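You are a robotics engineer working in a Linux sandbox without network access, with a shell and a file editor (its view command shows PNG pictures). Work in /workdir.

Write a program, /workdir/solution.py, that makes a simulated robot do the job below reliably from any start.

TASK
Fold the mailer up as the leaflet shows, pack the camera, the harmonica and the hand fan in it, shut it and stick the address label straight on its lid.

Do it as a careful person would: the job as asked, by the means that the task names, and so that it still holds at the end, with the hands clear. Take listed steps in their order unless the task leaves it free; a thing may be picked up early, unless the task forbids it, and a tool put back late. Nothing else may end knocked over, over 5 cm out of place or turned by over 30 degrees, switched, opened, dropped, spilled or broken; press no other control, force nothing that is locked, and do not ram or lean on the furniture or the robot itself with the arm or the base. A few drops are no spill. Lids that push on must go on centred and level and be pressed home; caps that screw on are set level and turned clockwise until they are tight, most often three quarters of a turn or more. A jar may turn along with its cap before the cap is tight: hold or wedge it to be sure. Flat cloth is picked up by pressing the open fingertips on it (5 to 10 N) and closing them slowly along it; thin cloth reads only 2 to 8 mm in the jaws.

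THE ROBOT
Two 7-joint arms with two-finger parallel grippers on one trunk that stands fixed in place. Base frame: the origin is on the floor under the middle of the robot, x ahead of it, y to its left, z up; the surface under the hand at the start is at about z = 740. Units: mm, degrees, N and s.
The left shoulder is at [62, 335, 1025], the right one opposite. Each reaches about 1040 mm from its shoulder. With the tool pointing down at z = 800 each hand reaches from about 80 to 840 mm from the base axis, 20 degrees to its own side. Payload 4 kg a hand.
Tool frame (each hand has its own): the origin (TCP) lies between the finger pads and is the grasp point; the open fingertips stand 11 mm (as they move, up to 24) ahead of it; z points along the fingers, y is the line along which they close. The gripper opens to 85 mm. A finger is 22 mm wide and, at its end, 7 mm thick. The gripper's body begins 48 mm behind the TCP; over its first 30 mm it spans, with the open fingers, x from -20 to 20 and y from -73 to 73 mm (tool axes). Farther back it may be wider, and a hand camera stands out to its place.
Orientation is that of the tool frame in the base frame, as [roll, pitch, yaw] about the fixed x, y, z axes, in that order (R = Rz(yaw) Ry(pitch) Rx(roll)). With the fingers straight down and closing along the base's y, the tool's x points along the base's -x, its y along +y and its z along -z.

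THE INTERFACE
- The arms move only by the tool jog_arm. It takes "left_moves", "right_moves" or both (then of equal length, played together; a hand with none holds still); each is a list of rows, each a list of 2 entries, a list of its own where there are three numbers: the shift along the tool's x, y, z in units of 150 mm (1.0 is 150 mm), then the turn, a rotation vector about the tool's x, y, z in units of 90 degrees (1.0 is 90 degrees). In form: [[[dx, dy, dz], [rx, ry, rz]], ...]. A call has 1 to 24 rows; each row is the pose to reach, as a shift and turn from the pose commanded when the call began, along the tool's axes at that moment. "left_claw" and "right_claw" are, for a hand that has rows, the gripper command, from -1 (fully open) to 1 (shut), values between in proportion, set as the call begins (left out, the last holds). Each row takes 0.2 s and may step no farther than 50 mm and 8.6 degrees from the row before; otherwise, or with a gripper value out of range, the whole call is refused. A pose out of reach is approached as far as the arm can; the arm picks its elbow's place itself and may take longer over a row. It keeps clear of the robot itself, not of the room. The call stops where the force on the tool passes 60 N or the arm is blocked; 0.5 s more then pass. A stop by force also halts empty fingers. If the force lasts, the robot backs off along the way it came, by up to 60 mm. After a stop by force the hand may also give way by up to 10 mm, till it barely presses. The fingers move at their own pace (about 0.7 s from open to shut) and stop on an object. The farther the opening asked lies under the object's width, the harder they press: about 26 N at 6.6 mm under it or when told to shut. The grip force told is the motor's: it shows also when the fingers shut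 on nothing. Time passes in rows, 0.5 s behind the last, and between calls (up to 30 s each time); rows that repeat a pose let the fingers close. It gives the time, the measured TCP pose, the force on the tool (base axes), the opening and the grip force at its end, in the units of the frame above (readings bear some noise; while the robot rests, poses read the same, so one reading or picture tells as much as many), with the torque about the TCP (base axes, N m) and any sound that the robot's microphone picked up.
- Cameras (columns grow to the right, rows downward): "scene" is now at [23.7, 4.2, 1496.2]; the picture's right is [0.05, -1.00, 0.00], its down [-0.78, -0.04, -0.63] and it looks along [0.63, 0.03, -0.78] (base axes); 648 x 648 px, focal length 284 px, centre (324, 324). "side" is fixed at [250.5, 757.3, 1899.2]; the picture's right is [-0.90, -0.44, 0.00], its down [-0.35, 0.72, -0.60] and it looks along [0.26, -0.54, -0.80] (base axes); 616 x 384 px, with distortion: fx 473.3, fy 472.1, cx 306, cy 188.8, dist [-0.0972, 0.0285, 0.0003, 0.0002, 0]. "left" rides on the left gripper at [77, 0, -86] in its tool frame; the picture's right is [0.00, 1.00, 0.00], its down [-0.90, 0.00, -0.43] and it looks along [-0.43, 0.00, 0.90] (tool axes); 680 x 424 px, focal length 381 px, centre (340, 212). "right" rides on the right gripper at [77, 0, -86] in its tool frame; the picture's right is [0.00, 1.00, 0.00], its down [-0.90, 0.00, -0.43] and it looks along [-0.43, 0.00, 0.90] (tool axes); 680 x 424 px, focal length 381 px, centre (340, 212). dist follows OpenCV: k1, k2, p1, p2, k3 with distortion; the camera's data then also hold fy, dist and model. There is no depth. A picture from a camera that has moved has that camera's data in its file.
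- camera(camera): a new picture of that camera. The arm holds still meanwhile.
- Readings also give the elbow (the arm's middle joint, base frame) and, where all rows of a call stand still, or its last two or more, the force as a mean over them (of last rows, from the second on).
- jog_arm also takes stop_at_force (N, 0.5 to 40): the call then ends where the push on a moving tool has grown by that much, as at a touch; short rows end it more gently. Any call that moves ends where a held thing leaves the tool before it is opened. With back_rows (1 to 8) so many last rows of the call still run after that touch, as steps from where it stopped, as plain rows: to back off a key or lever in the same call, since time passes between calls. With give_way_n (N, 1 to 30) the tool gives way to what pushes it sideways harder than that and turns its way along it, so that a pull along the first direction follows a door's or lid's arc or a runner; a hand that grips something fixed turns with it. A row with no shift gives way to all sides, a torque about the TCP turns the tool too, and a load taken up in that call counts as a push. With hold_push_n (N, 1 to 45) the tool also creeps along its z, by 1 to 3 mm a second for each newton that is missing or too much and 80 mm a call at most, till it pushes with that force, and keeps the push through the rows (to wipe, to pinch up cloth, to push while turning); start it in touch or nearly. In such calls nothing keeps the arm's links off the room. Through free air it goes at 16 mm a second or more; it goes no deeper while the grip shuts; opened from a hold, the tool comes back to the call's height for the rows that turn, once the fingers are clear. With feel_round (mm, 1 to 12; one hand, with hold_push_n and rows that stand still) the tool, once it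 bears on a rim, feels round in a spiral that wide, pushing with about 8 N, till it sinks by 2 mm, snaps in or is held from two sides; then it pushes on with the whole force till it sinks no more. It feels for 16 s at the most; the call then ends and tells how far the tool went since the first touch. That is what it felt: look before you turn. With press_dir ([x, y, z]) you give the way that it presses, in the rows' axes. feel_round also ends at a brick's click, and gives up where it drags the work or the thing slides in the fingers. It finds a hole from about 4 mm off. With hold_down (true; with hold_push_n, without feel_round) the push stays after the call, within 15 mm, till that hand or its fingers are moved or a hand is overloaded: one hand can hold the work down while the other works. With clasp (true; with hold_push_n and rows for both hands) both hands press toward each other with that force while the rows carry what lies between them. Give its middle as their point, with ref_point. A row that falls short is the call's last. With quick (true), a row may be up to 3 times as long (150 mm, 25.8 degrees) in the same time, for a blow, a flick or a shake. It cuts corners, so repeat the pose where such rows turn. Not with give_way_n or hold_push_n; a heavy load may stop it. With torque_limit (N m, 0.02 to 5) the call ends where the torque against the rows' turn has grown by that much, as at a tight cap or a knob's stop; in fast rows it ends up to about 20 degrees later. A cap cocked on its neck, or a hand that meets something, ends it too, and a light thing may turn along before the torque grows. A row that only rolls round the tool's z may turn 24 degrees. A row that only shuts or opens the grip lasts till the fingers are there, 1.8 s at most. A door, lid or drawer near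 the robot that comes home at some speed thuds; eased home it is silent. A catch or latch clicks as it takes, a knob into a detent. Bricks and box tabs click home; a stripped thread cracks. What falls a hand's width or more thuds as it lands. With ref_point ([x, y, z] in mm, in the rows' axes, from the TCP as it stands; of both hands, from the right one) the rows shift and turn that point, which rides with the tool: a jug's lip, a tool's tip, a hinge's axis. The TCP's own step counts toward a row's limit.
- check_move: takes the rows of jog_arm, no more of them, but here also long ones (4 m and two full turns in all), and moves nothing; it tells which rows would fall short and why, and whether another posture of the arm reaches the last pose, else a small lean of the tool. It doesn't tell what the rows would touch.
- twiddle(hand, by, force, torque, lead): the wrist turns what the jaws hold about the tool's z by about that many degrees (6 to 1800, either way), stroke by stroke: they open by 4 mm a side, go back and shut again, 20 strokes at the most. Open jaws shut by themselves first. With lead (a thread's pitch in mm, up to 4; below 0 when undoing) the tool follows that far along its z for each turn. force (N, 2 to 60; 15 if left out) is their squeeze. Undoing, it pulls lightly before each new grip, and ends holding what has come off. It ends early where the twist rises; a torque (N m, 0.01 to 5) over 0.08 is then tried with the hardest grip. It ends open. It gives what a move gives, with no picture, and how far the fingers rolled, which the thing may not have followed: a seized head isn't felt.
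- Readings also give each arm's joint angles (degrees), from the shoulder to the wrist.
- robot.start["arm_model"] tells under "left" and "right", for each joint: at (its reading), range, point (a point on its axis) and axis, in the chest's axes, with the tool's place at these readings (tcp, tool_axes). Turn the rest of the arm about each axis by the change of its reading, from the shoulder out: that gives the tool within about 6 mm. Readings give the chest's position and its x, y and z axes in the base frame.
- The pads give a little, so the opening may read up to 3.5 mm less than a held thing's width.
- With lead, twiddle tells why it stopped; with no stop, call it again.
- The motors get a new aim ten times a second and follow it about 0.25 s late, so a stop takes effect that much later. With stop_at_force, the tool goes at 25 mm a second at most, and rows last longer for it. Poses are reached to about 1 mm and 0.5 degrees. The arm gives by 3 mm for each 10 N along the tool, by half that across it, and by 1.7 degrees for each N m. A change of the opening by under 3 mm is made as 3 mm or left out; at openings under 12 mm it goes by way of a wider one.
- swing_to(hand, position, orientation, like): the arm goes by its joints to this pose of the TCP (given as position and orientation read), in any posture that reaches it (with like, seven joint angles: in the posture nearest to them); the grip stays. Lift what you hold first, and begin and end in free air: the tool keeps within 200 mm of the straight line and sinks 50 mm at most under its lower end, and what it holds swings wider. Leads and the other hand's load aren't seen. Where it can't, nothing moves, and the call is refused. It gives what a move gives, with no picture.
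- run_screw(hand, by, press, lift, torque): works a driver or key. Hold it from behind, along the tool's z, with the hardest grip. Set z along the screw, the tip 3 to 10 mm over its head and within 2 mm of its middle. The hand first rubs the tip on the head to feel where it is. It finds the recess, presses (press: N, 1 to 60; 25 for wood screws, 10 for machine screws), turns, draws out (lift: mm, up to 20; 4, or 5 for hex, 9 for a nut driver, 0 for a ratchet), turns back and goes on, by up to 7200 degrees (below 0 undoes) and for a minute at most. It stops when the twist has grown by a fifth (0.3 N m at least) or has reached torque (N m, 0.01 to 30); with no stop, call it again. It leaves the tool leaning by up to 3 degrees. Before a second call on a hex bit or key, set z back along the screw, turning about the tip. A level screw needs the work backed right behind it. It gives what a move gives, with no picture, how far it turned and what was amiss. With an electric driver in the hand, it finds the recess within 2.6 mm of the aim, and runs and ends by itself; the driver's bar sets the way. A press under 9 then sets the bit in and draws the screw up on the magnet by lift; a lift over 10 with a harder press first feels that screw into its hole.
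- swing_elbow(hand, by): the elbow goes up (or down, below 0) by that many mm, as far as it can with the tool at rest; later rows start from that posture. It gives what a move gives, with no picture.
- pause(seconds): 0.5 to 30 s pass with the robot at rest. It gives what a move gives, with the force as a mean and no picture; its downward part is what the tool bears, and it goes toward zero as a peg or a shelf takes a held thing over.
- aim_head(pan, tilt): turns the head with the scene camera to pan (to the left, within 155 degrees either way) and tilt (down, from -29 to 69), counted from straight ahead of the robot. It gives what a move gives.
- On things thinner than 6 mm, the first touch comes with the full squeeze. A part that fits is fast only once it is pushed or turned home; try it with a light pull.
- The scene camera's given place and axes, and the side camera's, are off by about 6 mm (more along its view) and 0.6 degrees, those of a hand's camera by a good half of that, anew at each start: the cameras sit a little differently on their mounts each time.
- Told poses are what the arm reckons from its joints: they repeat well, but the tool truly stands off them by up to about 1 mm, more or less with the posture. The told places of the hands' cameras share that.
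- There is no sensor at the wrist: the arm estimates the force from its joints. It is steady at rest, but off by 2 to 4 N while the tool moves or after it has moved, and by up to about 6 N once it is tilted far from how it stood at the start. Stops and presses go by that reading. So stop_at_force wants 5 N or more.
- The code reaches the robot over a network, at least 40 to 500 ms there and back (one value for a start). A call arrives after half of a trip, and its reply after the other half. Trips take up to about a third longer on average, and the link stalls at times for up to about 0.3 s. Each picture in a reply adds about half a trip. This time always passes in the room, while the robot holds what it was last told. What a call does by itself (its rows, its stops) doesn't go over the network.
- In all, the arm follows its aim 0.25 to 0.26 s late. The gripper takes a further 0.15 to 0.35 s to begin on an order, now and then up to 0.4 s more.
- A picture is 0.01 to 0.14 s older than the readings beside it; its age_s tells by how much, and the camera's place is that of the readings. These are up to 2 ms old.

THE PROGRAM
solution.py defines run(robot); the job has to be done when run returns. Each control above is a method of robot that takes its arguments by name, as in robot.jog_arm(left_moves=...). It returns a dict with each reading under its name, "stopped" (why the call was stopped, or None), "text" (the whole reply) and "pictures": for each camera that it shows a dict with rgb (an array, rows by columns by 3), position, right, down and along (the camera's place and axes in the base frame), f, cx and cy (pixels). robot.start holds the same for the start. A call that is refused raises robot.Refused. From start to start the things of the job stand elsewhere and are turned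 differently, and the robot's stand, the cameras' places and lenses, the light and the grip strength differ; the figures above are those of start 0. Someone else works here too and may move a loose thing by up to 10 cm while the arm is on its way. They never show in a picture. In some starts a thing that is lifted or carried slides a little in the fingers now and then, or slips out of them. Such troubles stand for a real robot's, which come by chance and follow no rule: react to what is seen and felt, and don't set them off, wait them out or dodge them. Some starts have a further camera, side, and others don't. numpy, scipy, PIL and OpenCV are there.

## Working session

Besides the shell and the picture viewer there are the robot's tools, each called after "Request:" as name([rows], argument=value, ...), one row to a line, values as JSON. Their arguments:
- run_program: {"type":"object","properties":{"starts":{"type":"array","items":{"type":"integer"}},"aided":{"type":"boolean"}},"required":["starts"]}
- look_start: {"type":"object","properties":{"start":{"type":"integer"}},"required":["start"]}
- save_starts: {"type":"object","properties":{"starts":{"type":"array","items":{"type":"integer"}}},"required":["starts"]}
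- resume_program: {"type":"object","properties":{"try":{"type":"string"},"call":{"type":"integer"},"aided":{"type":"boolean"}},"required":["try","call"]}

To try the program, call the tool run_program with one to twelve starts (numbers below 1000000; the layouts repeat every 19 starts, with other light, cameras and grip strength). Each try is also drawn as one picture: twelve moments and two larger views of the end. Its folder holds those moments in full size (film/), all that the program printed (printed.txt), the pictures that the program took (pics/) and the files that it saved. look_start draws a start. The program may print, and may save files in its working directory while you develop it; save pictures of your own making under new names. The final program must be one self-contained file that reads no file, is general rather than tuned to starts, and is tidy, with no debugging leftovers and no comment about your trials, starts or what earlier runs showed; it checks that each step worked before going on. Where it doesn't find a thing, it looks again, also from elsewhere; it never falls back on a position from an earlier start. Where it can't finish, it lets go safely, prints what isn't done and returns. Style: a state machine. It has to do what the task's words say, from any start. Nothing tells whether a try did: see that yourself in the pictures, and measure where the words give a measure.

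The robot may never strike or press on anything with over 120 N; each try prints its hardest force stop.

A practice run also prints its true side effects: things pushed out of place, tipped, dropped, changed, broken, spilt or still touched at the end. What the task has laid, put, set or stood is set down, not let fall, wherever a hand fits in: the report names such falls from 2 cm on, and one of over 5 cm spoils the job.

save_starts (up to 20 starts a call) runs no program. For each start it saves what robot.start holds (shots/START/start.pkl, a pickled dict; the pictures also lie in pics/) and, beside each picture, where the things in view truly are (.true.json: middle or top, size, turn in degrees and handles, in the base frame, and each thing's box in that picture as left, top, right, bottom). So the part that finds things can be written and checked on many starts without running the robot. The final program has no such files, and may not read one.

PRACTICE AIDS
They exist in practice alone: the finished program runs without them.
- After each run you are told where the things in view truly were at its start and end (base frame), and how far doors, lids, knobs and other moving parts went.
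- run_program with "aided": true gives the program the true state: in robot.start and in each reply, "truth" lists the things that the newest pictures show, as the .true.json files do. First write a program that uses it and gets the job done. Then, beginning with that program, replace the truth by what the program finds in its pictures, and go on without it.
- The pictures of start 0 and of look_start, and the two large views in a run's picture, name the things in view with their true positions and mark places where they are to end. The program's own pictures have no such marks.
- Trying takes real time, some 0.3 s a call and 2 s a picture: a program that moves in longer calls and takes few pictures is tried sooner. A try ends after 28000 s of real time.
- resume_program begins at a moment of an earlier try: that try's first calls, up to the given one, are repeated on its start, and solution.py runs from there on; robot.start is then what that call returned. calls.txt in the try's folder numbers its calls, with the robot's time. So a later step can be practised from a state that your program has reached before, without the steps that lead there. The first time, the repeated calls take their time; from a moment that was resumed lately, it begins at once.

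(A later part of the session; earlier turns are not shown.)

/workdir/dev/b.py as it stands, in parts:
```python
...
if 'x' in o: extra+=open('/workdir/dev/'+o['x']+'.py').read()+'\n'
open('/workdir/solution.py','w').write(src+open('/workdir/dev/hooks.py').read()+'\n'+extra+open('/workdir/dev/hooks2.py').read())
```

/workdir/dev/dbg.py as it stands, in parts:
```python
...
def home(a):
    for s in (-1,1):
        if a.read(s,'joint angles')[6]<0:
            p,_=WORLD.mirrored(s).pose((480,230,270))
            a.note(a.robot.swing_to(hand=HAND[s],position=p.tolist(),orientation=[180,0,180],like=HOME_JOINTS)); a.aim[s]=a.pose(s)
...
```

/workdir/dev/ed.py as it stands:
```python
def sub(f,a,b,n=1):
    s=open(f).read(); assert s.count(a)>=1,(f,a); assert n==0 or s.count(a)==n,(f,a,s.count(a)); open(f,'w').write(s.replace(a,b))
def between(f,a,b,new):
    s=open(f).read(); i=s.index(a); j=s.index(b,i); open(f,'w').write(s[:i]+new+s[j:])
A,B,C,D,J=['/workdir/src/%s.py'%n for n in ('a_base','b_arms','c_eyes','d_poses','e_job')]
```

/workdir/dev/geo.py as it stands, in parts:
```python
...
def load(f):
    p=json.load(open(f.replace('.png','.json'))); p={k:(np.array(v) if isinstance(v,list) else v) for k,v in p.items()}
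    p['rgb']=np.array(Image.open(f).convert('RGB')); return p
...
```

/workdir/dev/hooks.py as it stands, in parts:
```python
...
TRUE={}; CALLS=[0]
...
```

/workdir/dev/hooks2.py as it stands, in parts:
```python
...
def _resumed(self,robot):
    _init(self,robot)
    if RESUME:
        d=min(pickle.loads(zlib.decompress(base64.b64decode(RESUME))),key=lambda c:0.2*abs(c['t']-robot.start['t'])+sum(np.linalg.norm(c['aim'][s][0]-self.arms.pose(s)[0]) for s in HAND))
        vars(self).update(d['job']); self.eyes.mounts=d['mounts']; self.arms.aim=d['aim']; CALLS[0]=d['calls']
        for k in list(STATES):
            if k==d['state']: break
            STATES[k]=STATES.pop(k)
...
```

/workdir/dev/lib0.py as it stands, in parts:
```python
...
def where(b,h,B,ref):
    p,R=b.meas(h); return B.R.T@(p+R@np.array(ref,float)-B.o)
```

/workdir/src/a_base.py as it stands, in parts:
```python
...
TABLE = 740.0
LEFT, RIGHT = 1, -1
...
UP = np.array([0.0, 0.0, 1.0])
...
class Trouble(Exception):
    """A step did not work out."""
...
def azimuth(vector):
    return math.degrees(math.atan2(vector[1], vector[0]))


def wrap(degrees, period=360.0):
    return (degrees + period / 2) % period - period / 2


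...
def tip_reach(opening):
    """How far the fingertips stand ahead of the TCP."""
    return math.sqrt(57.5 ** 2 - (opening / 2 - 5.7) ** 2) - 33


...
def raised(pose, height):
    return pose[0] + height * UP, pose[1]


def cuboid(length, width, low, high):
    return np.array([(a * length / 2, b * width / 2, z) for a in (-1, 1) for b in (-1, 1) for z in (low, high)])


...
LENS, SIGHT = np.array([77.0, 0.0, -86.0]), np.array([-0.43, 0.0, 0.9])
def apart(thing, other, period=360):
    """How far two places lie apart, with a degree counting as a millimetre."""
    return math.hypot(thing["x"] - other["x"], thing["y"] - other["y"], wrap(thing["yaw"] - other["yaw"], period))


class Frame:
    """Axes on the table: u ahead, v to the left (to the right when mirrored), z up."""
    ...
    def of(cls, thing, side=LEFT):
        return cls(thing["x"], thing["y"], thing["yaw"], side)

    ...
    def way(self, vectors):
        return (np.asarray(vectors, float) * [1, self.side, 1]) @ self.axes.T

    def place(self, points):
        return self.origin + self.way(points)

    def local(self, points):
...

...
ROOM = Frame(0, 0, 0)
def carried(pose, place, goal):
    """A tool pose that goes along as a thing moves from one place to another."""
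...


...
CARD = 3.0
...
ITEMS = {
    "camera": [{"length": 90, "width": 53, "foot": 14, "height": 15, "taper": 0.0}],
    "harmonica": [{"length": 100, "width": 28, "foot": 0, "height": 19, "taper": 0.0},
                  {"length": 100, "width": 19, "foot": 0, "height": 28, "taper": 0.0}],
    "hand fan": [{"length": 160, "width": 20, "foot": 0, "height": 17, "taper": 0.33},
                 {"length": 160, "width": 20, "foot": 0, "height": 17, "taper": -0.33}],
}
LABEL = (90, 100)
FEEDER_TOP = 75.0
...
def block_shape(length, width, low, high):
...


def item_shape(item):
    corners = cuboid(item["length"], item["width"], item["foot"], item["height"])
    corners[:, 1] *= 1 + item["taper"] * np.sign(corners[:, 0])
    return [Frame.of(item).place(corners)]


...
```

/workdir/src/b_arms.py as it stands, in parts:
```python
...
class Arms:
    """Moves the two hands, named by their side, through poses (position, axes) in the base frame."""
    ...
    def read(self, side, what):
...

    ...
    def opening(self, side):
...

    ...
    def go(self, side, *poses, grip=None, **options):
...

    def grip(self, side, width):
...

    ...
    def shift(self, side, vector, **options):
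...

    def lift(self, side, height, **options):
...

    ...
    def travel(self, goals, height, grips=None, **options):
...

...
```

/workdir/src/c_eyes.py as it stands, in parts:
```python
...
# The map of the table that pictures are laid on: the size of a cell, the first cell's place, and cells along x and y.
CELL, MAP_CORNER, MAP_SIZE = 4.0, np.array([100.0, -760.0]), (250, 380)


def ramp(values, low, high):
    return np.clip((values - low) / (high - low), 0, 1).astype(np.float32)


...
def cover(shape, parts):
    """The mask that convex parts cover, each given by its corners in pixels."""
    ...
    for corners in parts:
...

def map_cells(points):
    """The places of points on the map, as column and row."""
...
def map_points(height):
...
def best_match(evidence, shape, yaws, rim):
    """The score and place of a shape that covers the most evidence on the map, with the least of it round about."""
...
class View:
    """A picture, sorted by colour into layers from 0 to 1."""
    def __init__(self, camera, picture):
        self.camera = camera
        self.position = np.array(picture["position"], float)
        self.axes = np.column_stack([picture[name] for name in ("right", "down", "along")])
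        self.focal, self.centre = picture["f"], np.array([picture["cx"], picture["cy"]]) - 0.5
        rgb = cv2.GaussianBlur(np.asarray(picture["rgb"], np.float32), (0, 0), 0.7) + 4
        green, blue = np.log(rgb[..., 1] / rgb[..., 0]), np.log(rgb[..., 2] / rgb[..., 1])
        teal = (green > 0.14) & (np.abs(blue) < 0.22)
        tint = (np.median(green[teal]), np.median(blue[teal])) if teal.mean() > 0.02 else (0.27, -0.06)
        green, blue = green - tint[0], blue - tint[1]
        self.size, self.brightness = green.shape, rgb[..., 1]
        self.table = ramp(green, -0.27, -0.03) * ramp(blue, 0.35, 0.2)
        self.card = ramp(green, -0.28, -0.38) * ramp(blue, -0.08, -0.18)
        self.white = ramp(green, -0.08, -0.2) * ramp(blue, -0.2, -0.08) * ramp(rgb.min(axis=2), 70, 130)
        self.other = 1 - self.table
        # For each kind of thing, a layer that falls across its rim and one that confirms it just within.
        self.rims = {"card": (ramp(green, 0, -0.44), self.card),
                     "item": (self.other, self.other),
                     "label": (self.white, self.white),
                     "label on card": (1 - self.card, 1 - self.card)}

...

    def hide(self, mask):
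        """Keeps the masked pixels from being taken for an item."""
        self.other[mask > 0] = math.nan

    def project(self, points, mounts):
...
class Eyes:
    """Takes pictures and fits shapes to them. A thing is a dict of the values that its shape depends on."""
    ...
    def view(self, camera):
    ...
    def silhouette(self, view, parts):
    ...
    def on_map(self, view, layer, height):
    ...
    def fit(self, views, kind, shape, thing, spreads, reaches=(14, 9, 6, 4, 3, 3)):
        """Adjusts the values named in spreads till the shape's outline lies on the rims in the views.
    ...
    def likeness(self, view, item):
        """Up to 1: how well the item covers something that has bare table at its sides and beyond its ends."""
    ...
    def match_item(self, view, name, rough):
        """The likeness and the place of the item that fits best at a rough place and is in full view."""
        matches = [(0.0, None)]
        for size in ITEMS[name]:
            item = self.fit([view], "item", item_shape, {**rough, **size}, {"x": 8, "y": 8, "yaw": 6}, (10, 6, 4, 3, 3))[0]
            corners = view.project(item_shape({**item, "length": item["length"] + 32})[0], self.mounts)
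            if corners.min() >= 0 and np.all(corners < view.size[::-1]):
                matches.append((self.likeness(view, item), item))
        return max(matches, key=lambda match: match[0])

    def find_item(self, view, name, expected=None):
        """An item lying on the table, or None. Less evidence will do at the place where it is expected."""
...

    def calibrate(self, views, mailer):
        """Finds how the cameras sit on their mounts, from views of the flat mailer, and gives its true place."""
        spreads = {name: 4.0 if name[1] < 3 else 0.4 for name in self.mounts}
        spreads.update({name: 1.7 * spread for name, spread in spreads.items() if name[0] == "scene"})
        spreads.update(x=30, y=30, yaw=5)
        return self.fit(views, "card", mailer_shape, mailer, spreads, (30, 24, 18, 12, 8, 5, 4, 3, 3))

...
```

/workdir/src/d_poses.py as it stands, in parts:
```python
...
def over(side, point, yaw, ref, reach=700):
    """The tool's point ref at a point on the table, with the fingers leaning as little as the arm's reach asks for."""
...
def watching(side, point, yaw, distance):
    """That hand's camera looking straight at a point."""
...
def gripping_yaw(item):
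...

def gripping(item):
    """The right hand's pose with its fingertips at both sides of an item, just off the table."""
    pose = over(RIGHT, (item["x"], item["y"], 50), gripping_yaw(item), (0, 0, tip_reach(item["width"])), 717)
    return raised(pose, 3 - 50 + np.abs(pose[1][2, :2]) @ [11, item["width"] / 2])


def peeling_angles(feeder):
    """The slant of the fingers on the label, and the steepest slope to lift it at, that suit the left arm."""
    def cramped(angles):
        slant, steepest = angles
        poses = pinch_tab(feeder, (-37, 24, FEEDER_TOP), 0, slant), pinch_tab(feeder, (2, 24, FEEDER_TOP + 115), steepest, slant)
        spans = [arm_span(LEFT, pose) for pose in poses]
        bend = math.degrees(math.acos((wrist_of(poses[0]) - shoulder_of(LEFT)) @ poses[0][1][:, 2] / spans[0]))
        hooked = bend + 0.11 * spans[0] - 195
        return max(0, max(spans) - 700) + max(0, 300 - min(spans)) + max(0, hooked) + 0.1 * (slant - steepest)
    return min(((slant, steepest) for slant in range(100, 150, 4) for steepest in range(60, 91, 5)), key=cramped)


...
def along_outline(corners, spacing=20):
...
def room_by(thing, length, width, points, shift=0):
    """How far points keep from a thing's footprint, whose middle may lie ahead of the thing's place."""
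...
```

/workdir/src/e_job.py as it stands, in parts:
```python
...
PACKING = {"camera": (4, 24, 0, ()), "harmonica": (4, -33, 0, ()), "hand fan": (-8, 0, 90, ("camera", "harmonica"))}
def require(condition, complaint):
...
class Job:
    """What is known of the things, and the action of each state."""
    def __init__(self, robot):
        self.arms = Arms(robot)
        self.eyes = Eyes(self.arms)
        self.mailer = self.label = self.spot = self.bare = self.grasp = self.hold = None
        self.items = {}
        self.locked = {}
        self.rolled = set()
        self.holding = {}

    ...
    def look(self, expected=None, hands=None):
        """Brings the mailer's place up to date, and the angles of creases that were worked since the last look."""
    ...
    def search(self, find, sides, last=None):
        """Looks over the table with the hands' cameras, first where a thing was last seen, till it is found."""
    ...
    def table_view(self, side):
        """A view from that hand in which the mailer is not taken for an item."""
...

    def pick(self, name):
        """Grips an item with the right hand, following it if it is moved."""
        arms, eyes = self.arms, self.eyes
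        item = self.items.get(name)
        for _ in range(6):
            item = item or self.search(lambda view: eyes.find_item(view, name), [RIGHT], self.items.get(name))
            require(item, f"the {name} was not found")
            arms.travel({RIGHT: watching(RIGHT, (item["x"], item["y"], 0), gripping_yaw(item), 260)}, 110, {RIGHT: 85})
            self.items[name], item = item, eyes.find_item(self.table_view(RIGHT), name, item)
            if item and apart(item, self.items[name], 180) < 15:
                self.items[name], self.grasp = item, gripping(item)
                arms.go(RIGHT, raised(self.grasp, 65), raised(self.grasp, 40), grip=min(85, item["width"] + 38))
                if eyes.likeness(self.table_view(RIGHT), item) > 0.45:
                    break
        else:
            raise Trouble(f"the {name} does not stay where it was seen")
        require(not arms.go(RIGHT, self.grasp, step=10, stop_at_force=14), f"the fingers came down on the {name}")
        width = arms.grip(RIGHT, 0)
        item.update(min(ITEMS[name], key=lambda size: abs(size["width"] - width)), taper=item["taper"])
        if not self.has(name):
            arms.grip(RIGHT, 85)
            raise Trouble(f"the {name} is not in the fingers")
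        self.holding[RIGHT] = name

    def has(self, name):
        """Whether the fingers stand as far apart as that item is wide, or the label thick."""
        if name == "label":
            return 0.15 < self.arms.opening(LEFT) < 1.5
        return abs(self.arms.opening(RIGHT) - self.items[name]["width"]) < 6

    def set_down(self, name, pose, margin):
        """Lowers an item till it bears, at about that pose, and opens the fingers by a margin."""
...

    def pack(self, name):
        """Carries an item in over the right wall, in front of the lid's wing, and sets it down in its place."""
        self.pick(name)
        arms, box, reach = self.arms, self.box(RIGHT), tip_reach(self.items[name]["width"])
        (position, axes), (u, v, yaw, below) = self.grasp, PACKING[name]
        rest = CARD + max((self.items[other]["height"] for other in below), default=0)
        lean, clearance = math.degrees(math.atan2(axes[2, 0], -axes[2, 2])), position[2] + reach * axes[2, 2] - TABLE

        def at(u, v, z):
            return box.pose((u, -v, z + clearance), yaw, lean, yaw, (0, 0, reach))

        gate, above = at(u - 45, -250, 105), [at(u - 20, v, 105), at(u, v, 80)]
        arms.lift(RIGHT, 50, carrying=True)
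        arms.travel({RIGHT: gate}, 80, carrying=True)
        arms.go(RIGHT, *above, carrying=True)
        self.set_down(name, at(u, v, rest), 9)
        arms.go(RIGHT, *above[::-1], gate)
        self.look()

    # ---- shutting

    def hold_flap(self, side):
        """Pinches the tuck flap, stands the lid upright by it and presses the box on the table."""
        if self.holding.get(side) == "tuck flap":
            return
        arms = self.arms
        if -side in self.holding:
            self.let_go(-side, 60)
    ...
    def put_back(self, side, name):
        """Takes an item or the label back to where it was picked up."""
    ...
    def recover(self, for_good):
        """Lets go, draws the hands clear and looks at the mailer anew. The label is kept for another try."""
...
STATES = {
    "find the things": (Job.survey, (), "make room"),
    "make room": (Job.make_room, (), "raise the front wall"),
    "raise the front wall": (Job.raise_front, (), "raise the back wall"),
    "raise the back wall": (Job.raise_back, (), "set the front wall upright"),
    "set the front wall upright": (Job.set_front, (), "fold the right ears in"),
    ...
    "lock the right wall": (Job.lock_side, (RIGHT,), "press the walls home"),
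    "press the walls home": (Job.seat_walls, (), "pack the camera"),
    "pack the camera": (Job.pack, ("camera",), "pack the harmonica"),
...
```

```bash
cd /workdir; cat > dev/t_fall.py <<'E'
import pickle,glob,time,sys
for f in ('a_base','b_arms','c_eyes'): exec(open(f'/workdir/src/{f}.py').read())
COLOURS = {"table": (0, 0), "card": (-0.49, -0.33), "shade": (-0.8, -0.5), "steel": (-0.3, -0.1), "wood": (-0.55, -0.22)}
tiles=[]
for f in sorted(glob.glob('/workdir/runs/*/drop_*.pkl')):
    D=pickle.load(open(f,'rb')); e=Eyes(None); e.mounts=D['mounts']; v=View('right',D['pic']); name=D['name']; t=D['truth'][name]
    rgb = cv2.GaussianBlur(np.asarray(D['pic']["rgb"], np.float32), (0, 0), 0.7) + 4
    green, blue = np.log(rgb[..., 1] / rgb[..., 0]), np.log(rgb[..., 2] / rgb[..., 1])
    teal = (green > 0.14) & (np.abs(blue) < 0.22)
    tint = (np.median(green[teal]), np.median(blue[teal])) if teal.mean() > 0.02 else (0.27, -0.06)
    hue=cv2.GaussianBlur(np.dstack([green - tint[0], blue - tint[1]]),(0,0),1.2)
    stuff='wood' if 'fan' in name else 'steel'
    gaps={k:np.linalg.norm(hue-c,axis=2) for k,c in COLOURS.items()}
    layer=np.float32(gaps[stuff]==np.minimum.reduce(list(gaps.values())))*ramp(rgb[...,0],18,30)
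    if name=='harmonica':
        c=D['truth']['camera']; layer[e.silhouette(v,[Frame(c['centre'][0],c['centre'][1],c['yaw']).place(cuboid(98,60,3,23))])>0]=0
    h=3+(19 if 'fan' in name else 0)+ITEMS[name][0]['height']
    ev=e.on_map(v,cv2.GaussianBlur(2*layer-1,(0,0),2),h)
    P=Frame.of(D['mailer']).local(map_points(0)); ev[(abs(P[...,0])>66)|(abs(P[...,1])>100)]=-1
    s=ITEMS[name][0]; score,p=best_match(ev,block_shape(s['length'],s['width'],0,0),range(-90,90,3),10)
    print(f.split('/')[-2][:3],name,round(score,2),Frame(t['centre'][0],t['centre'][1],t['yaw']).local([p['x'],p['y'],0])[:2].round(),wrap(p['yaw']-t['yaw'],180))
    tiles.append(np.uint8(layer[:,200:500]*255))
cv2.imwrite('/workdir/v/a.png',cv2.resize(np.vstack([np.hstack(tiles[i:i+6]) for i in range(0,len(tiles)-5,6)]),None,fx=.6,fy=.6,interpolation=cv2.INTER_AREA))
E
python3 dev/t_fall.py
```

```text
101 camera 0.5 [-25.  -3.] 4.0
101 hand fan 0.51 [-6.  1.] -2.0
101 harmonica 0.25 [-1.  7.] -15.0
102 camera 0.67 [-9. -0.] 0.0
102 hand fan 0.72 [ 2. -3.] 0.0
102 harmonica 0.51 [-3.  3.] 1.0
103 camera 0.68 [ 1. -2.] 0.0
103 hand fan 0.69 [-0. -3.] 1.0
103 harmonica 0.46 [0. 2.] -3.0
104 camera 0.61 [0. 0.] -1.0
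104 hand fan 0.65 [ 2. -7.] 0.0
104 harmonica 0.38 [ 7. -1.] 2.0
```

View /workdir/v/a.png

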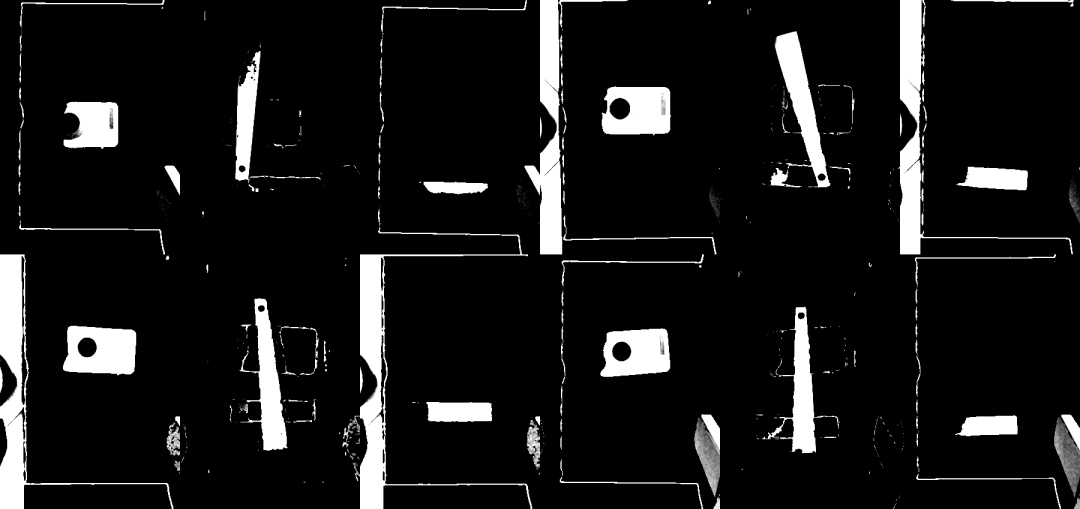

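```bash
cd /workdir; cp -r src /tmp/src_before_fall; python3 - <<'E'
exec(open('dev/ed.py').read())
sub(A,'''    corners[:, 1] *= 1 + item["taper"] * np.sign(corners[:, 0])
    return [Frame.of(item).place(corners)]''','''    corners[:, 1] *= 1 + item["taper"] * np.sign(corners[:, 0])
    return [Frame.of(item).place(corners + item.get("floor", 0) * UP)]''')
sub(A,'''LABEL = (90, 100)''','''STUFF = {"camera": "steel", "harmonica": "steel", "hand fan": "wood"}
LABEL = (90, 100)''')
sub(C,'''CELL, MAP_CORNER, MAP_SIZE = 4.0, np.array([100.0, -760.0]), (250, 380)
''','''CELL, MAP_CORNER, MAP_SIZE = 4.0, np.array([100.0, -760.0]), (250, 380)
# Hues within the box, as the logarithms of green over red and of blue over green, less those of the table.
HUES = {"table": (0, 0), "card": (-0.49, -0.33), "shade": (-0.8, -0.5), "steel": (-0.3, -0.1), "wood": (-0.55, -0.22)}
''')
sub(C,'''        self.size, self.brightness = green.shape, rgb[..., 1]
''','''        self.size, self.brightness, self.hue = green.shape, rgb[..., 1], np.dstack([green, blue])
''')
sub(C,'''    def hide(self, mask):''','''    def made_of(self, stuff):
        """1 where the hue is nearest to that stuff's, -1 where it is another's, and little in the shade."""
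        hue = cv2.GaussianBlur(self.hue, (0, 0), 1.2)
        nearest = np.argmin([np.linalg.norm(hue - other, axis=2) for other in HUES.values()], axis=0)
        votes = np.array([{stuff: 1, "shade": -0.2}.get(name, -1) for name in HUES], np.float32)
        return np.where(self.brightness > 20, votes[nearest], np.float32(-0.2))

    def hide(self, mask):''')
sub(C,'''    def calibrate(self, views, mailer):''','''    def find_inside(self, view, name, mailer, floor, beside):
        """An item that lies at a height in the box, beside some known parts, or None."""
        size = {**ITEMS[name][0], "floor": floor}
        layer = view.made_of(STUFF[name])
        layer[cv2.dilate(self.silhouette(view, beside), np.ones((13, 13))) > 0] = -1
        within = cover(MAP_SIZE, [map_cells(Frame.of(mailer).place(cuboid(124, 190, 0, 0)))]) > 0
        evidence = np.where(within, self.on_map(view, layer, floor + size["height"]), np.float32(-1))
        score, place = best_match(evidence, block_shape(size["length"], size["width"], 0, 0), range(-90, 90, 3), 10)
        if score < 0.25:
            return None
        view.rims["stuff"] = (ramp(cv2.GaussianBlur(layer, (0, 0), 0.8), -0.2, 1),) * 2
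        return self.fit([view], "stuff", item_shape, {**place, **size}, {"x": 3, "y": 3, "yaw": 2}, (6, 4, 3))[0]

    def calibrate(self, views, mailer):''')
E
cat > dev/t_fall.py <<'E'
import pickle,glob,time,sys
for f in ('a_base','b_arms','c_eyes'): exec(open(f'/workdir/src/{f}.py').read())
_b=best_match
def best_match(*a):
    r=_b(*a); S.append(round(r[0],2)); return r
for f in sorted(glob.glob('/workdir/runs/*/drop_*.pkl')):
    D=pickle.load(open(f,'rb')); e=Eyes(None); e.mounts=D['mounts']; v=View('right',D['pic']); name=D['name']; t=D['truth'][name]; S=[]
    def part(n): c=D['truth'][n]; return item_shape({**ITEMS[n][0],'x':c['centre'][0],'y':c['centre'][1],'yaw':c['yaw'],'floor':3,'height':20,'foot':0})
    p=e.find_inside(v,name,D['mailer'],22 if 'fan' in name else 3,part('camera') if name=='harmonica' else [])
    if name=='camera': e.find_inside(v,'harmonica',D['mailer'],3,part('camera'))
    if name=='harmonica': e.find_inside(v,'hand fan',D['mailer'],22,[])
    print(f.split('/')[-2][:3],name,S,Frame(t['centre'][0],t['centre'][1],t['yaw']).local([p['x'],p['y'],0])[:2].round(),round(wrap(p['yaw']-t['yaw'],180)))
E
python3 dev/t_fall.py
```

```text
101 camera [0.5, 0.19] [-13.  -2.] -2
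101 hand fan [0.36] [2. 2.] 0
101 harmonica [0.33, 0.2] [-17.  15.] -12
102 camera [0.69, 0.21] [-16.  -1.] 0
102 hand fan [0.57] [ 5. -3.] 5
102 harmonica [0.5, 0.23] [-11.   6.] 13
103 camera [0.67, 0.23] [-10.  -1.] 0
103 hand fan [0.55] [-2. -1.] 1
103 harmonica [0.48, 0.26] [-7. -2.] -1
104 camera [0.61, 0.23] [-9. -1.] 0
104 hand fan [0.53] [-4. -6.] 1
104 harmonica [0.44, 0.22] [8. 6.] 25
```

```bash
cd /workdir; cat > dev/t_fall.py <<'E'
import pickle,glob,time,sys
for f in ('a_base','b_arms','c_eyes'):
    s=open(f'/workdir/src/{f}.py').read()
    if len(sys.argv)>1: s=s.replace('"shade": -0.2','"shade": '+sys.argv[1]).replace('np.float32(-0.2)','np.float32(%s)'%sys.argv[1])
    exec(s)
_b=best_match
def best_match(*a):
    r=_b(*a); S.append(round(r[0],2)); P.append(r[1]); return r
tiles=[]
for f in sorted(glob.glob('/workdir/runs/*/drop_*.pkl')):
    D=pickle.load(open(f,'rb')); e=Eyes(None); e.mounts=D['mounts']; v=View('right',D['pic']); name=D['name']; t=D['truth'][name]; S=[]; P=[]
    def part(n): c=D['truth'][n]; return item_shape({**ITEMS[n][0],'taper':0,'x':c['centre'][0],'y':c['centre'][1],'yaw':c['yaw'],'floor':22 if 'fan' in n else 3,'height':19,'foot':0})
    p=e.find_inside(v,name,D['mailer'],22 if 'fan' in name else 3,part('camera') if name=='harmonica' else [])
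    if name=='camera': e.find_inside(v,'harmonica',D['mailer'],3,part('camera'))
    if name=='harmonica': e.find_inside(v,'hand fan',D['mailer'],22,[])
    print(f.split('/')[-2][:3],name,S,*[(Frame(t['centre'][0],t['centre'][1],t['yaw']).local([p['x'],p['y'],0])[:2].round().tolist(),round(wrap(p['yaw']-t['yaw'],180))) for p in (P[0],p) if p])
    im=np.uint8(255*(D['pic']['rgb']/255)**.6).copy()
    cv2.polylines(im,[np.int32(np.rint(v.project(part(name)[0][[1,3,7,5]],e.mounts)))],True,(0,255,0))
    if p: cv2.polylines(im,[np.int32(np.rint(v.project(item_shape(p)[0][[1,3,7,5]],e.mounts)))],True,(255,0,255))
    tiles.append(im[20:400,220:490])
cv2.imwrite('/workdir/v/a.png',np.vstack([np.hstack(tiles[i:i+6]) for i in range(0,len(tiles)-5,6)])[...,::-1])
E
python3 dev/t_fall.py -0.7; python3 dev/t_fall.py -1
```

```text
101 camera [0.5, 0.07] ([-17.0, -3.0], 4) ([-17.0, -2.0], 1)
101 hand fan [0.46] ([-26.0, -1.0], 1) ([-22.0, 1.0], 1)
101 harmonica [0.28, 0.07] ([-18.0, 14.0], -21) ([-18.0, 14.0], -22)
102 camera [0.69, 0.08] ([-13.0, -0.0], 0) ([-16.0, -1.0], 0)
102 hand fan [0.67] ([2.0, -3.0], 0) ([5.0, -3.0], -3)
102 harmonica [0.5, 0.09] ([-23.0, 1.0], 1) ([-30.0, 1.0], 1)
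103 camera [0.68, 0.09] ([-7.0, 2.0], 0) ([-10.0, 0.0], -1)
103 hand fan [0.66] ([-0.0, -3.0], 1) ([-2.0, -2.0], 1)
103 harmonica [0.48, 0.1] ([-12.0, -2.0], 0) ([-7.0, -2.0], -1)
104 camera [0.61, 0.09] ([-8.0, 1.0], -7) ([-9.0, 1.0], -4)
104 hand fan [0.61] ([6.0, -7.0], 0) ([6.0, -6.0], 1)
104 harmonica [0.4, 0.08] ([3.0, 3.0], 17) ([9.0, 5.0], 17)
101 camera [0.51, 0.04] ([3.0, -3.0], -2) ([1.0, -2.0], 0)
101 hand fan [0.53] ([-26.0, -1.0], 1) ([-22.0, 1.0], 1)
101 harmonica [0.25, 0.05] ([-18.0, 10.0], -15)
102 camera [0.69, 0.04] ([-13.0, -4.0], 0) ([-16.0, -1.0], 0)
102 hand fan [0.74] ([2.0, -3.0], 0) ([5.0, -3.0], -3)
102 harmonica [0.5, 0.08] ([-3.0, 7.0], 1) ([-1.0, 10.0], 1)
103 camera [0.68, 0.04] ([1.0, 2.0], 0) ([3.0, -0.0], -1)
103 hand fan [0.73] ([-0.0, -3.0], 1) ([-2.0, -2.0], 1)
103 harmonica [0.49, 0.05] ([4.0, 2.0], -3) ([4.0, -1.0], -3)
104 camera [0.61, 0.04] ([8.0, 3.0], -1) ([9.0, 2.0], -1)
104 hand fan [0.66] ([-2.0, -3.0], -3) ([-5.0, -4.0], -4)
104 harmonica [0.39, 0.08] ([11.0, -1.0], -4) ([10.0, 3.0], -2)
```

View /workdir/v/a.png

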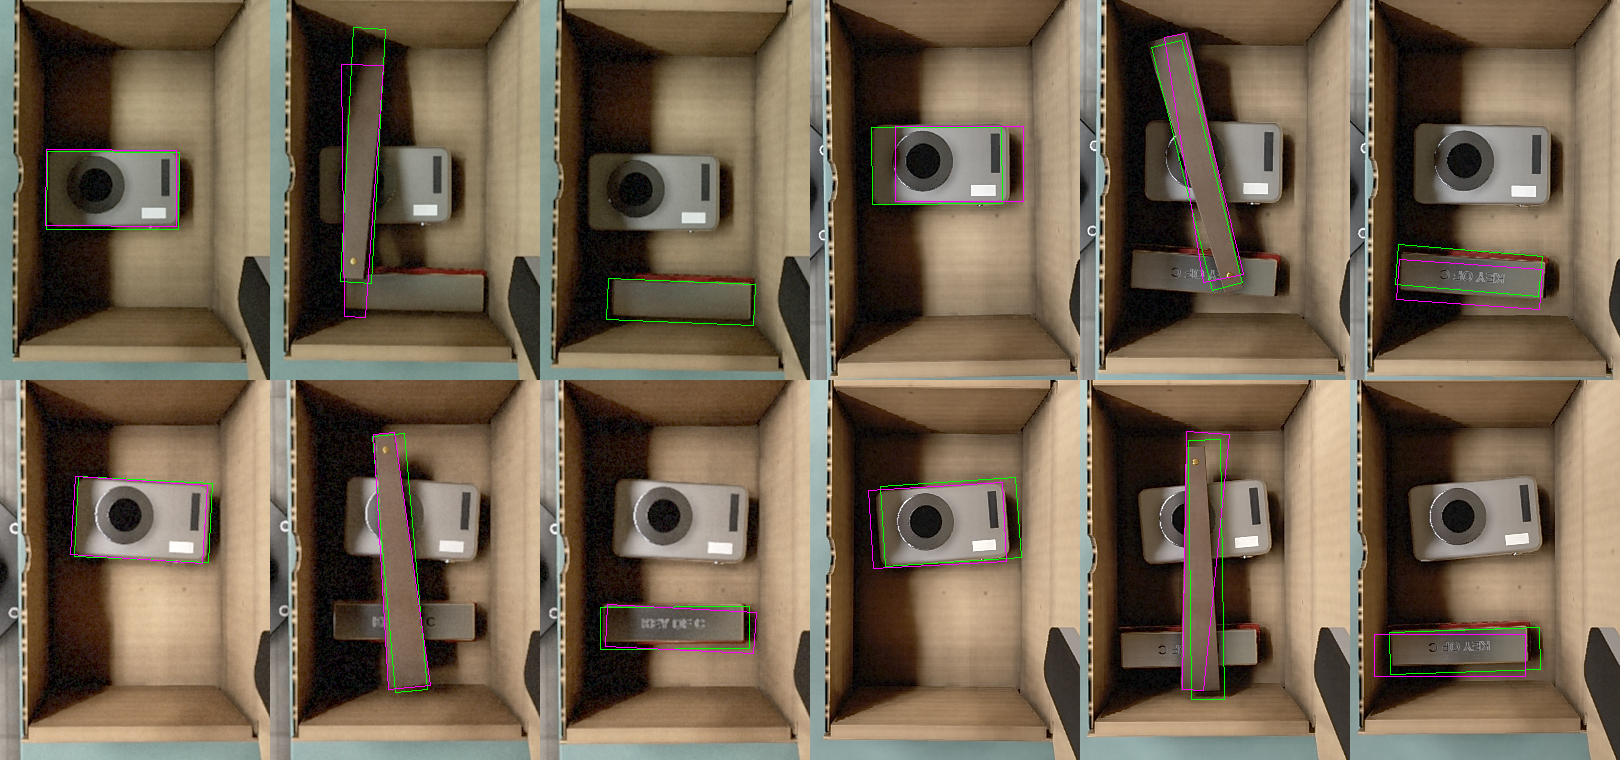

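```bash
cd /workdir; python3 - <<'E'
exec(open('dev/ed.py').read())
between(C,'    def made_of(self, stuff):','    def hide(self, mask):','''    def made_of(self, stuff):
        """The lit pixels whose hue is nearest to that stuff's."""
        hue = cv2.GaussianBlur(self.hue, (0, 0), 1.2)
        nearest = np.argmin([np.linalg.norm(hue - other, axis=2) for other in HUES.values()], axis=0)
        return (nearest == list(HUES).index(stuff)) & (self.brightness > 20)

''')
sub(C,'"steel": (-0.3, -0.1)','"steel": (-0.33, -0.14)')
between(C,'    def find_inside(','    def calibrate(','''    def find_inside(self, view, name, mailer, floor, beside):
        """An item that lies at a height in the box, beside some known parts, or None."""
        size = ITEMS[name][0]
        layer = view.made_of(STUFF[name]) & (cv2.dilate(self.silhouette(view, beside), np.ones((13, 13))) == 0)
        within = cover(MAP_SIZE, [map_cells(Frame.of(mailer).place(cuboid(124, 190, 0, 0)))])
        evidence = 2 * within * self.on_map(view, cv2.blur(np.float32(layer), (5, 5)), floor + size["height"]) - 1
        score, place = best_match(evidence, block_shape(size["length"], size["width"], 0, 0), range(-90, 90, 3), 10)
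        return {**place, **size, "floor": floor} if score > 0.22 else None

''')
between(D,'def gripping(item):','def peeling_angles','''def gripping(item, yaw):
    """The right hand's pose with its fingertips at both sides of an item, just off what it lies on."""
    pose = over(RIGHT, (item["x"], item["y"], 50), yaw, (0, 0, tip_reach(item["width"])), 717)
    return raised(pose, item["floor"] + 3 - 50 + np.abs(pose[1][2, :2]) @ [11, item["width"] / 2])


''')
sub(A,'item.get("floor", 0)','item["floor"]')
sub(C,'item_shape, {**rough, **size}','item_shape, {**rough, **size, "floor": 0}')
between(J,'    def pick(self, name):','    def has(self, name):','''    def drag(self, item, shift):
        """Presses the right fingertips on an item's top and drags it along."""
        arms, yaw = self.arms, wrap(item["yaw"] + 135, 180) - 45
        top = ROOM.pose((item["x"], item["y"], item["floor"] + item["height"]), yaw, 8, azimuth(shift))
        arms.travel({RIGHT: raised(top, 45)}, 110, {RIGHT: 0})
        require(arms.go(RIGHT, raised(top, -20), step=5, stop_at_force=6), "the fingers met nothing to drag")
        arms.shift(RIGHT, shift, step=6, hold_push_n=8)
        arms.lift(RIGHT, 30, step=10)

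    def pick(self, name):
        """Grips an item on the table with the right hand, following it if it is moved."""
        arms, eyes = self.arms, self.eyes
        item = self.items.get(name)
        for _ in range(6):
            item = item or self.search(lambda view: eyes.find_item(view, name), [RIGHT], self.items.get(name))
            require(item, f"the {name} was not found")
            arms.travel({RIGHT: watching(RIGHT, (item["x"], item["y"], 0), gripping_yaw(item), 260)}, 110, {RIGHT: 85})
            self.items[name], item = item, eyes.find_item(self.table_view(RIGHT), name, item)
            if not item or apart(item, self.items[name], 180) > 15:
                continue
            self.items[name], self.grasp = item, gripping(item, gripping_yaw(item))
            hand = Frame.of(item).place(along_outline(cuboid(40, item["width"] + 100, 0, 0)[[0, 2, 6, 4]]))
            if self.locked and room_by(self.mailer, 132, 210, hand) < 0:
                self.drag(item, self.box().way((0, -60, 0)))
                item["y"] -= 60
                continue
            arms.go(RIGHT, raised(self.grasp, 65), raised(self.grasp, 40), grip=min(85, item["width"] + 38))
            if eyes.likeness(self.table_view(RIGHT), item) > 0.45:
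                return self.take(name)
        raise Trouble(f"the {name} does not stay where it was seen")

    def pick_inside(self, name):
        """Looks for an item that may have fallen into the box, and grips it there once it is near its place."""
        arms, (u, v, yaw, below) = self.arms, PACKING[name]
        beside = [item_shape(item)[0] for other, item in self.items.items() if other != name and other not in below]
        for _ in range(4):
            arms.travel({RIGHT: self.box(RIGHT).pose((-10, 10, 0), 90, 25, 90, LENS + 280 * SIGHT)}, 140, {RIGHT: 85})
            item = self.eyes.find_inside(self.eyes.view("right"), name, self.mailer, self.floor_for(name), beside)
            if not item:
                return False
            along, across, _ = Frame.of(item).local(self.box().place((u, v, 0)))
            if abs(across) < 5 and abs(along) < 25:
                self.items[name], self.grasp = item, gripping(item, wrap(item["yaw"] + yaw, 180) - yaw)
                arms.travel({RIGHT: raised(self.grasp, 30)}, 110, {RIGHT: item["width"] + 14})
                return self.take(name)
            self.drag(item, Frame.of(item).way((along - np.clip(along, -15, 15), across, 0)))
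        raise Trouble(f"the {name} does not come to its place in the box")

    def take(self, name):
        arms, item = self.arms, self.items[name]
        require(not arms.go(RIGHT, self.grasp, step=10, stop_at_force=14), f"the fingers came down on the {name}")
        width = arms.grip(RIGHT, 0)
        item.update(min(ITEMS[name], key=lambda size: abs(size["width"] - width)), taper=item["taper"])
        self.holding[RIGHT] = name
        require(self.has(name), f"the {name} is not in the fingers")
        return True

''')
between(J,'    def pack(self, name):','    # ---- shutting','''    def floor_for(self, name):
        return CARD + max((self.items[other]["height"] for other in PACKING[name][3]), default=0)

    def pack(self, name):
        """Carries an item in over the right wall, in front of the lid's wing, and sets it down in its place."""
        fell_in = name in self.carried and self.pick_inside(name)
        if not fell_in:
            self.pick(name)
        self.carried.add(name)
        arms, box, item = self.arms, self.box(RIGHT), self.items[name]
        (position, axes), (u, v, yaw, _), reach = self.grasp, PACKING[name], tip_reach(item["width"])
        lean = math.degrees(math.atan2(axes[2, 0], -axes[2, 2]))
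        clearance, floor = position[2] + reach * axes[2, 2] - TABLE - item["floor"], self.floor_for(name)

        def at(u, v, z):
            return box.pose((u, -v, z + clearance), yaw, lean, yaw, (0, 0, reach))

        gate, above = at(u - 20, -250, 105), [at(u - 10, v, 105), at(u, v, 80)]
        arms.lift(RIGHT, 25 if fell_in else 50, carrying=True)
        if not fell_in:
            arms.travel({RIGHT: gate}, 80, carrying=True)
            arms.go(RIGHT, *above, carrying=True)
        self.set_down(name, at(u, v, floor), 9)
        item.update(zip("xy", box.place((u, -v, 0))), yaw=box.yaw + yaw, floor=floor)
        arms.go(RIGHT, *above[::-1], gate)
        self.look()

''')
sub(J,'''        self.rolled = set()
''','''        self.rolled, self.carried = set(), set()
''')
E
sed -i 's/^        d=min(pickle.loads(zlib.decompress(base64.b64decode(RESUME))),key=lambda c:0.2\*/        d=min(pickle.loads(zlib.decompress(base64.b64decode(RESUME))),key=lambda c:1.0*/' dev/hooks2.py
python3 - <<'E'
s=open('/workdir/dev/hooks2.py').read()
s=s.replace("        vars(self).update(d['job']);","        for _i in d['job']['items'].values(): _i.setdefault('floor',0)\n        vars(self).update(d['job']);")
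open('/workdir/dev/hooks2.py','w').write(s)
s=open('/workdir/dev/b.py').read(); print([l for l in s.split('\n') if "c['t']" in l])
import json
for r,n in (('47',248),('49',244),('53',247),('55',247)):
    print(r,[e.get('t') for e in map(json.loads,open(f'/workdir/runs/100_start{r}/log.jsonl')) if e['n'] in(n,n-1,n-3)])
E
python3 dev/t_fall.py
```

```text
["        c['t']=next((e['t'] for e in map(json.loads,open(d+'/log.jsonl')) if e['n']==c['calls'] and 't' in e),0)"]
47 [554.5, None, None, None]
49 [455.2, None, None, None]
53 [491.7, None, None, None]
55 [527.0, None, None, None]
101 camera [0.53, 0.2] ([-25.0, -3.0], 4) ([-25.0, -3.0], 4)
101 hand fan [0.51] ([2.0, 1.0], -2) ([2.0, 1.0], -2)
101 harmonica [0.32, 0.22] ([-9.0, -1.0], 0) ([-9.0, -1.0], 0)
102 camera [0.69, 0.2] ([-5.0, -0.0], 0) ([-5.0, -0.0], 0)
102 hand fan [0.74] ([2.0, -3.0], 0) ([2.0, -3.0], 0)
102 harmonica [0.54, 0.22] ([-3.0, 3.0], 1) ([-3.0, 3.0], 1)
103 camera [0.7, 0.2] ([1.0, -2.0], 0) ([1.0, -2.0], 0)
103 hand fan [0.7] ([-4.0, -3.0], 1) ([-4.0, -3.0], 1)
103 harmonica [0.49, 0.22] ([0.0, 2.0], -3) ([0.0, 2.0], -3)
104 camera [0.62, 0.19] ([8.0, -1.0], -1) ([8.0, -1.0], -1)
104 hand fan [0.65] ([6.0, -7.0], 0) ([6.0, -7.0], 0)
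104 harmonica [0.41, 0.22] ([3.0, -1.0], -4) ([3.0, -1.0], -4)
```

```bash
cd /workdir; python3 - <<'E'
exec(open('dev/ed.py').read())
sub(C,'''        evidence = 2 * within * self.on_map(view, cv2.blur(np.float32(layer), (5, 5)), floor + size["height"]) - 1
        score, place = best_match(evidence, block_shape(size["length"], size["width"], 0, 0), range(-90, 90, 3), 10)
        return {**place, **size, "floor": floor} if score > 0.22 else None''','''        seen = within * np.nan_to_num(self.on_map(view, cv2.blur(np.float32(layer), (5, 5)), floor + size["height"]))
        score, place = best_match(2 * seen - 1, block_shape(size["length"], size["width"], 0, 0), range(-90, 90, 3), 10)
        return {**place, **size, "floor": floor} if score > 0.2 else None''')
E
python3 dev/t_fall.py | cut -c1-60
cat > dev/x.py <<'E'
INJ=[None]; JOB=[None]
_go=Arms.go
def _inject(self,side,*poses,**k):
    if INJ[0] is not None and k.get('carrying') and len(poses)==2 and poses[0][0][2]>poses[1][0][2]+20:
        box=JOB[0].box(); v,INJ[0]=INJ[0],None
        a,b=self.aim[side][0],poses[0][0]; va,vb=box.local(a)[1],box.local(b)[1]
        P=lambda v:(a+(b-a)*min(1,(v-va)/(vb-va)),poses[0][1])
        _go(self,side,P(v-25)); w=self.opening(side)
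        _go(self,side,P(v+20),grip=min(85,w+25)); self.grip(side,0)
        raise Trouble('injected')
    return _go(self,side,*poses,**k)
Arms.go=_inject
def _state(job):
    job.eyes.view('scene'); job.eyes.view('left'); o=[]
    for n in ITEMS:
        t=TRUE.get(n)
        if t and abs(job.box().local(t['centre'])[1])<250: o.append('%s%s y%d t%d'%(n[-3:],job.box().local(t['centre']).round().astype(int).tolist(),wrap(t['yaw']-job.mailer['yaw'],180),t['tilt']))
    return ' '.join(o)
_drag=Job.drag
def _d(self,item,shift):
    print('    drag',self.box().local([item['x'],item['y'],740]).round()[:2],round(item['yaw']),'by',np.round(shift[:2])); _drag(self,item,shift); print('      ->',_state(self))
Job.drag=_d
def _stress(self,name):
    JOB[0]=self; self.carried=set(); home=None; drops=DROPS[name]
    for i,v in enumerate(drops or [None]):
        INJ[0]=v; self.carried.discard(name)
        for k in range(5):
            try: self.pack(name); print('  OK',name,v,'#%d'%CALLS[0],_state(self)); break
            except Trouble as t:
                if k==0: home=self.grasp,dict(self.items[name])
                self.recover(False); print('  trouble',name,v,'#%d'%CALLS[0],str(t)[:60],'|',_state(self))
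        else: raise SystemExit
        if i+1<len(drops):
            self.pick_inside(name); a=self.arms; a.lift(RIGHT,100); a.shift(RIGHT,self.box().way((-15,0,0))); a.shift(RIGHT,self.box().way((-10,-260,0)))
            self.grasp=home[0]; self.put_back(RIGHT,name); self.items[name]=home[1]; a.lift(RIGHT,100); self.look()
for _n in PACKING: STATES['pack the '+_n]=(_stress,(_n,),STATES['pack the '+_n][2])
DROPS={'camera':[-160,-60,20],'harmonica':[-135,-70,-33],'hand fan':[0,-40,-190]}
E
python3 dev/b.py 100_start47,100_start49,100_start53,100_start55 "pack the camera" x=x stop="fold the right wing"
```

```text
101 camera [0.53, 0.04] ([-25.0, -3.0], 4) ([-25.0, -3.0], 4
101 hand fan [0.51] ([2.0, 1.0], -2) ([2.0, 1.0], -2)
101 harmonica [0.32, 0.05] ([-9.0, -1.0], 0) ([-9.0, -1.0], 
102 camera [0.69, 0.04] ([-5.0, -0.0], 0) ([-5.0, -0.0], 0)
102 hand fan [0.74] ([2.0, -3.0], 0) ([2.0, -3.0], 0)
102 harmonica [0.54, 0.05] ([-3.0, 3.0], 1) ([-3.0, 3.0], 1)
103 camera [0.7, 0.04] ([1.0, -2.0], 0) ([1.0, -2.0], 0)
103 hand fan [0.7] ([-4.0, -3.0], 1) ([-4.0, -3.0], 1)
103 harmonica [0.49, 0.05] ([4.0, 2.0], 3) ([4.0, 2.0], 3)
104 camera [0.62, 0.04] ([-4.0, 0.0], -1) ([-4.0, 0.0], -1)
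104 hand fan [0.65] ([6.0, -7.0], 0) ([6.0, -7.0], 0)
104 harmonica [0.41, 0.05] ([-13.0, -5.0], -4) ([-13.0, -5.0
resume 100_start47 call 248 pack the camera
resume 100_start49 call 244 pack the camera
resume 100_start53 call 247 pack the camera
resume 100_start55 call 247 pack the camera
```

Request:
resume_program(try="100_start47", call=248, aided=true)

```text
start 47: the program ran to its end; ended at 2218 s after 870 calls; force stops 0; side effects: left camera was dropped, not set down; left harmonica was dropped, not set down; left fan was dropped, not set down; camera was let fall 8 cm into its place; harmonica was let fall 10 cm into its place; hand fan was let fall 6 cm into its place; picture: runs/105_start47/film.png
truly, at the start (base frame, mm): mailer middle [411.0, 51.0, 741.0], turned -120.0 degrees; camera middle [404.0, -245.0, 750.0], turned 15.0 degrees; mailer inside top [415.0, 49.0, 743.0], turned -120.0 degrees; harmonica middle [358.0, -389.0, 749.0], turned -28.0 degrees; hand fan middle [677.0, -355.0, 748.0], turned 20.0 degrees; address label middle [401.0, 359.0, 815.0], turned -80.0 degrees; mailer right lid wing middle [522.0, -149.0, 741.0], turned to 0.0 degrees (shut 90.0, open 0.0); mailer back wall middle [497.0, 2.0, 741.0], turned to -0.0 degrees (shut 90.0, open 0.0); mailer left outer wall middle [480.0, 171.0, 741.0], turned to 0.0 degrees (shut 90.0, open 0.0); mailer left back ear middle [560.0, 114.0, 741.0], turned to 0.0 degrees (shut 90.0, open 0.0); mailer right back ear middle [431.0, -109.0, 741.0], turned to 0.0 degrees (shut 90.0, open 0.0); mailer front wall middle [326.0, 100.0, 741.0], turned to 0.0 degrees (shut 90.0, open 0.0); mailer left wall top middle [499.0, 204.0, 741.0], turned to 0.0 degrees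 (shut 90.0, open 0.0); mailer left front ear middle [391.0, 211.0, 741.0], turned to -0.0 degrees (shut 90.0, open 0.0); mailer lid middle [580.0, -47.0, 741.0], turned to -0.0 degrees (shut 90.0, open 0.0); mailer left inner wall middle [518.0, 236.0, 741.0], turned to 0.0 degrees (shut 90.0, open 0.0)
truly, at the end (base frame, mm): mailer middle [479.0, -12.0, 741.0], turned -80.0 degrees; camera middle [460.0, 9.0, 753.0], turned 13.0 degrees; mailer inside top [483.0, -12.0, 743.0], turned -80.0 degrees; harmonica middle [474.0, -47.0, 752.0], turned 11.0 degrees; hand fan middle [479.0, -193.0, 784.0], turned 94.0 degrees; address label middle [401.0, 359.0, 815.0], turned -80.0 degrees; mailer left lid wing middle [537.0, 118.0, 872.0], turned to 0.7 degrees (shut 90.0, open 0.0); mailer right lid wing middle [575.0, -115.0, 873.0], turned to 5.8 degrees (shut 90.0, open 0.0); mailer tuck flap middle [578.0, 5.0, 962.0], turned to -0.6 degrees (shut 90.0, open 0.0); mailer left wall top middle [462.0, 87.0, 810.0], turned to 92.7 degrees (shut 90.0, open 0.0); mailer right wall top middle [497.0, -111.0, 811.0], turned to 90.1 degrees (shut 90.0, open 0.0); mailer lid middle [557.0, 1.0, 871.0], turned to -11.4 degrees (shut 90.0, open 0.0); mailer left outer wall middle [462.0, 90.0, 776.0], turned to 89.6 degrees (shut 90.0, open 0.0); mailer right front ear middle [462.0, -117.0, 775.0], turned to 89.6 degrees (shut 90.0, open 0.0); mailer left back ear middle [498.0, 93.0, 775.0], turned to 89.6 degrees (shut 90.0, open 0.0); mailer left inner wall middle [463.0, 83.0, 776.0], turned to 86.7 degrees (shut 90.0, open 0.0)
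truly, parts that move: mailer right lid wing turns from 90 (shut) to 0 (open) degrees: 0 at the start, 0 to 5.9 on the way, 5.8 at the end; mailer back wall turns from 90 (shut) to 0 (open) degrees: -0 at the start, -0 to 89.3 on the way, 88.8 at the end; mailer left outer wall turns from 90 (shut) to 0 (open) degrees: 0 at the start, 0 to 89.6 on the way, 89.6 at the end; mailer left back ear turns from 90 (shut) to 0 (open) degrees: 0 at the start, 0 to 89.6 on the way, 89.6 at the end; mailer right back ear turns from 90 (shut) to 0 (open) degrees: 0 at the start, 0 to 89.6 on the way, 89.6 at the end; mailer front wall turns from 90 (shut) to 0 (open) degrees: 0 at the start, 0 to 89.5 on the way, 89.5 at the end; mailer left wall top turns from 90 (shut) to 0 (open) degrees: 0 at the start, 0 to 92.9 on the way, 92.7 at the end; mailer left front ear turns from 90 (shut) to 0 (open) degrees: -0 at the start, -0 to 89.6 on the way, 89.6 at the end
  #1116 [481 -13 10.2] err 2 -1 0 lid=-12 Rwing=7 Linner=90(87)
  trouble hand fan -190 #1116 the hand fan does not stay where it was seen | era[-17, 26, 13] y2 t0 ica[-13, -32, 12] y0 t0 fan[-34, -177, 44] y83 t27
FAILS []
```

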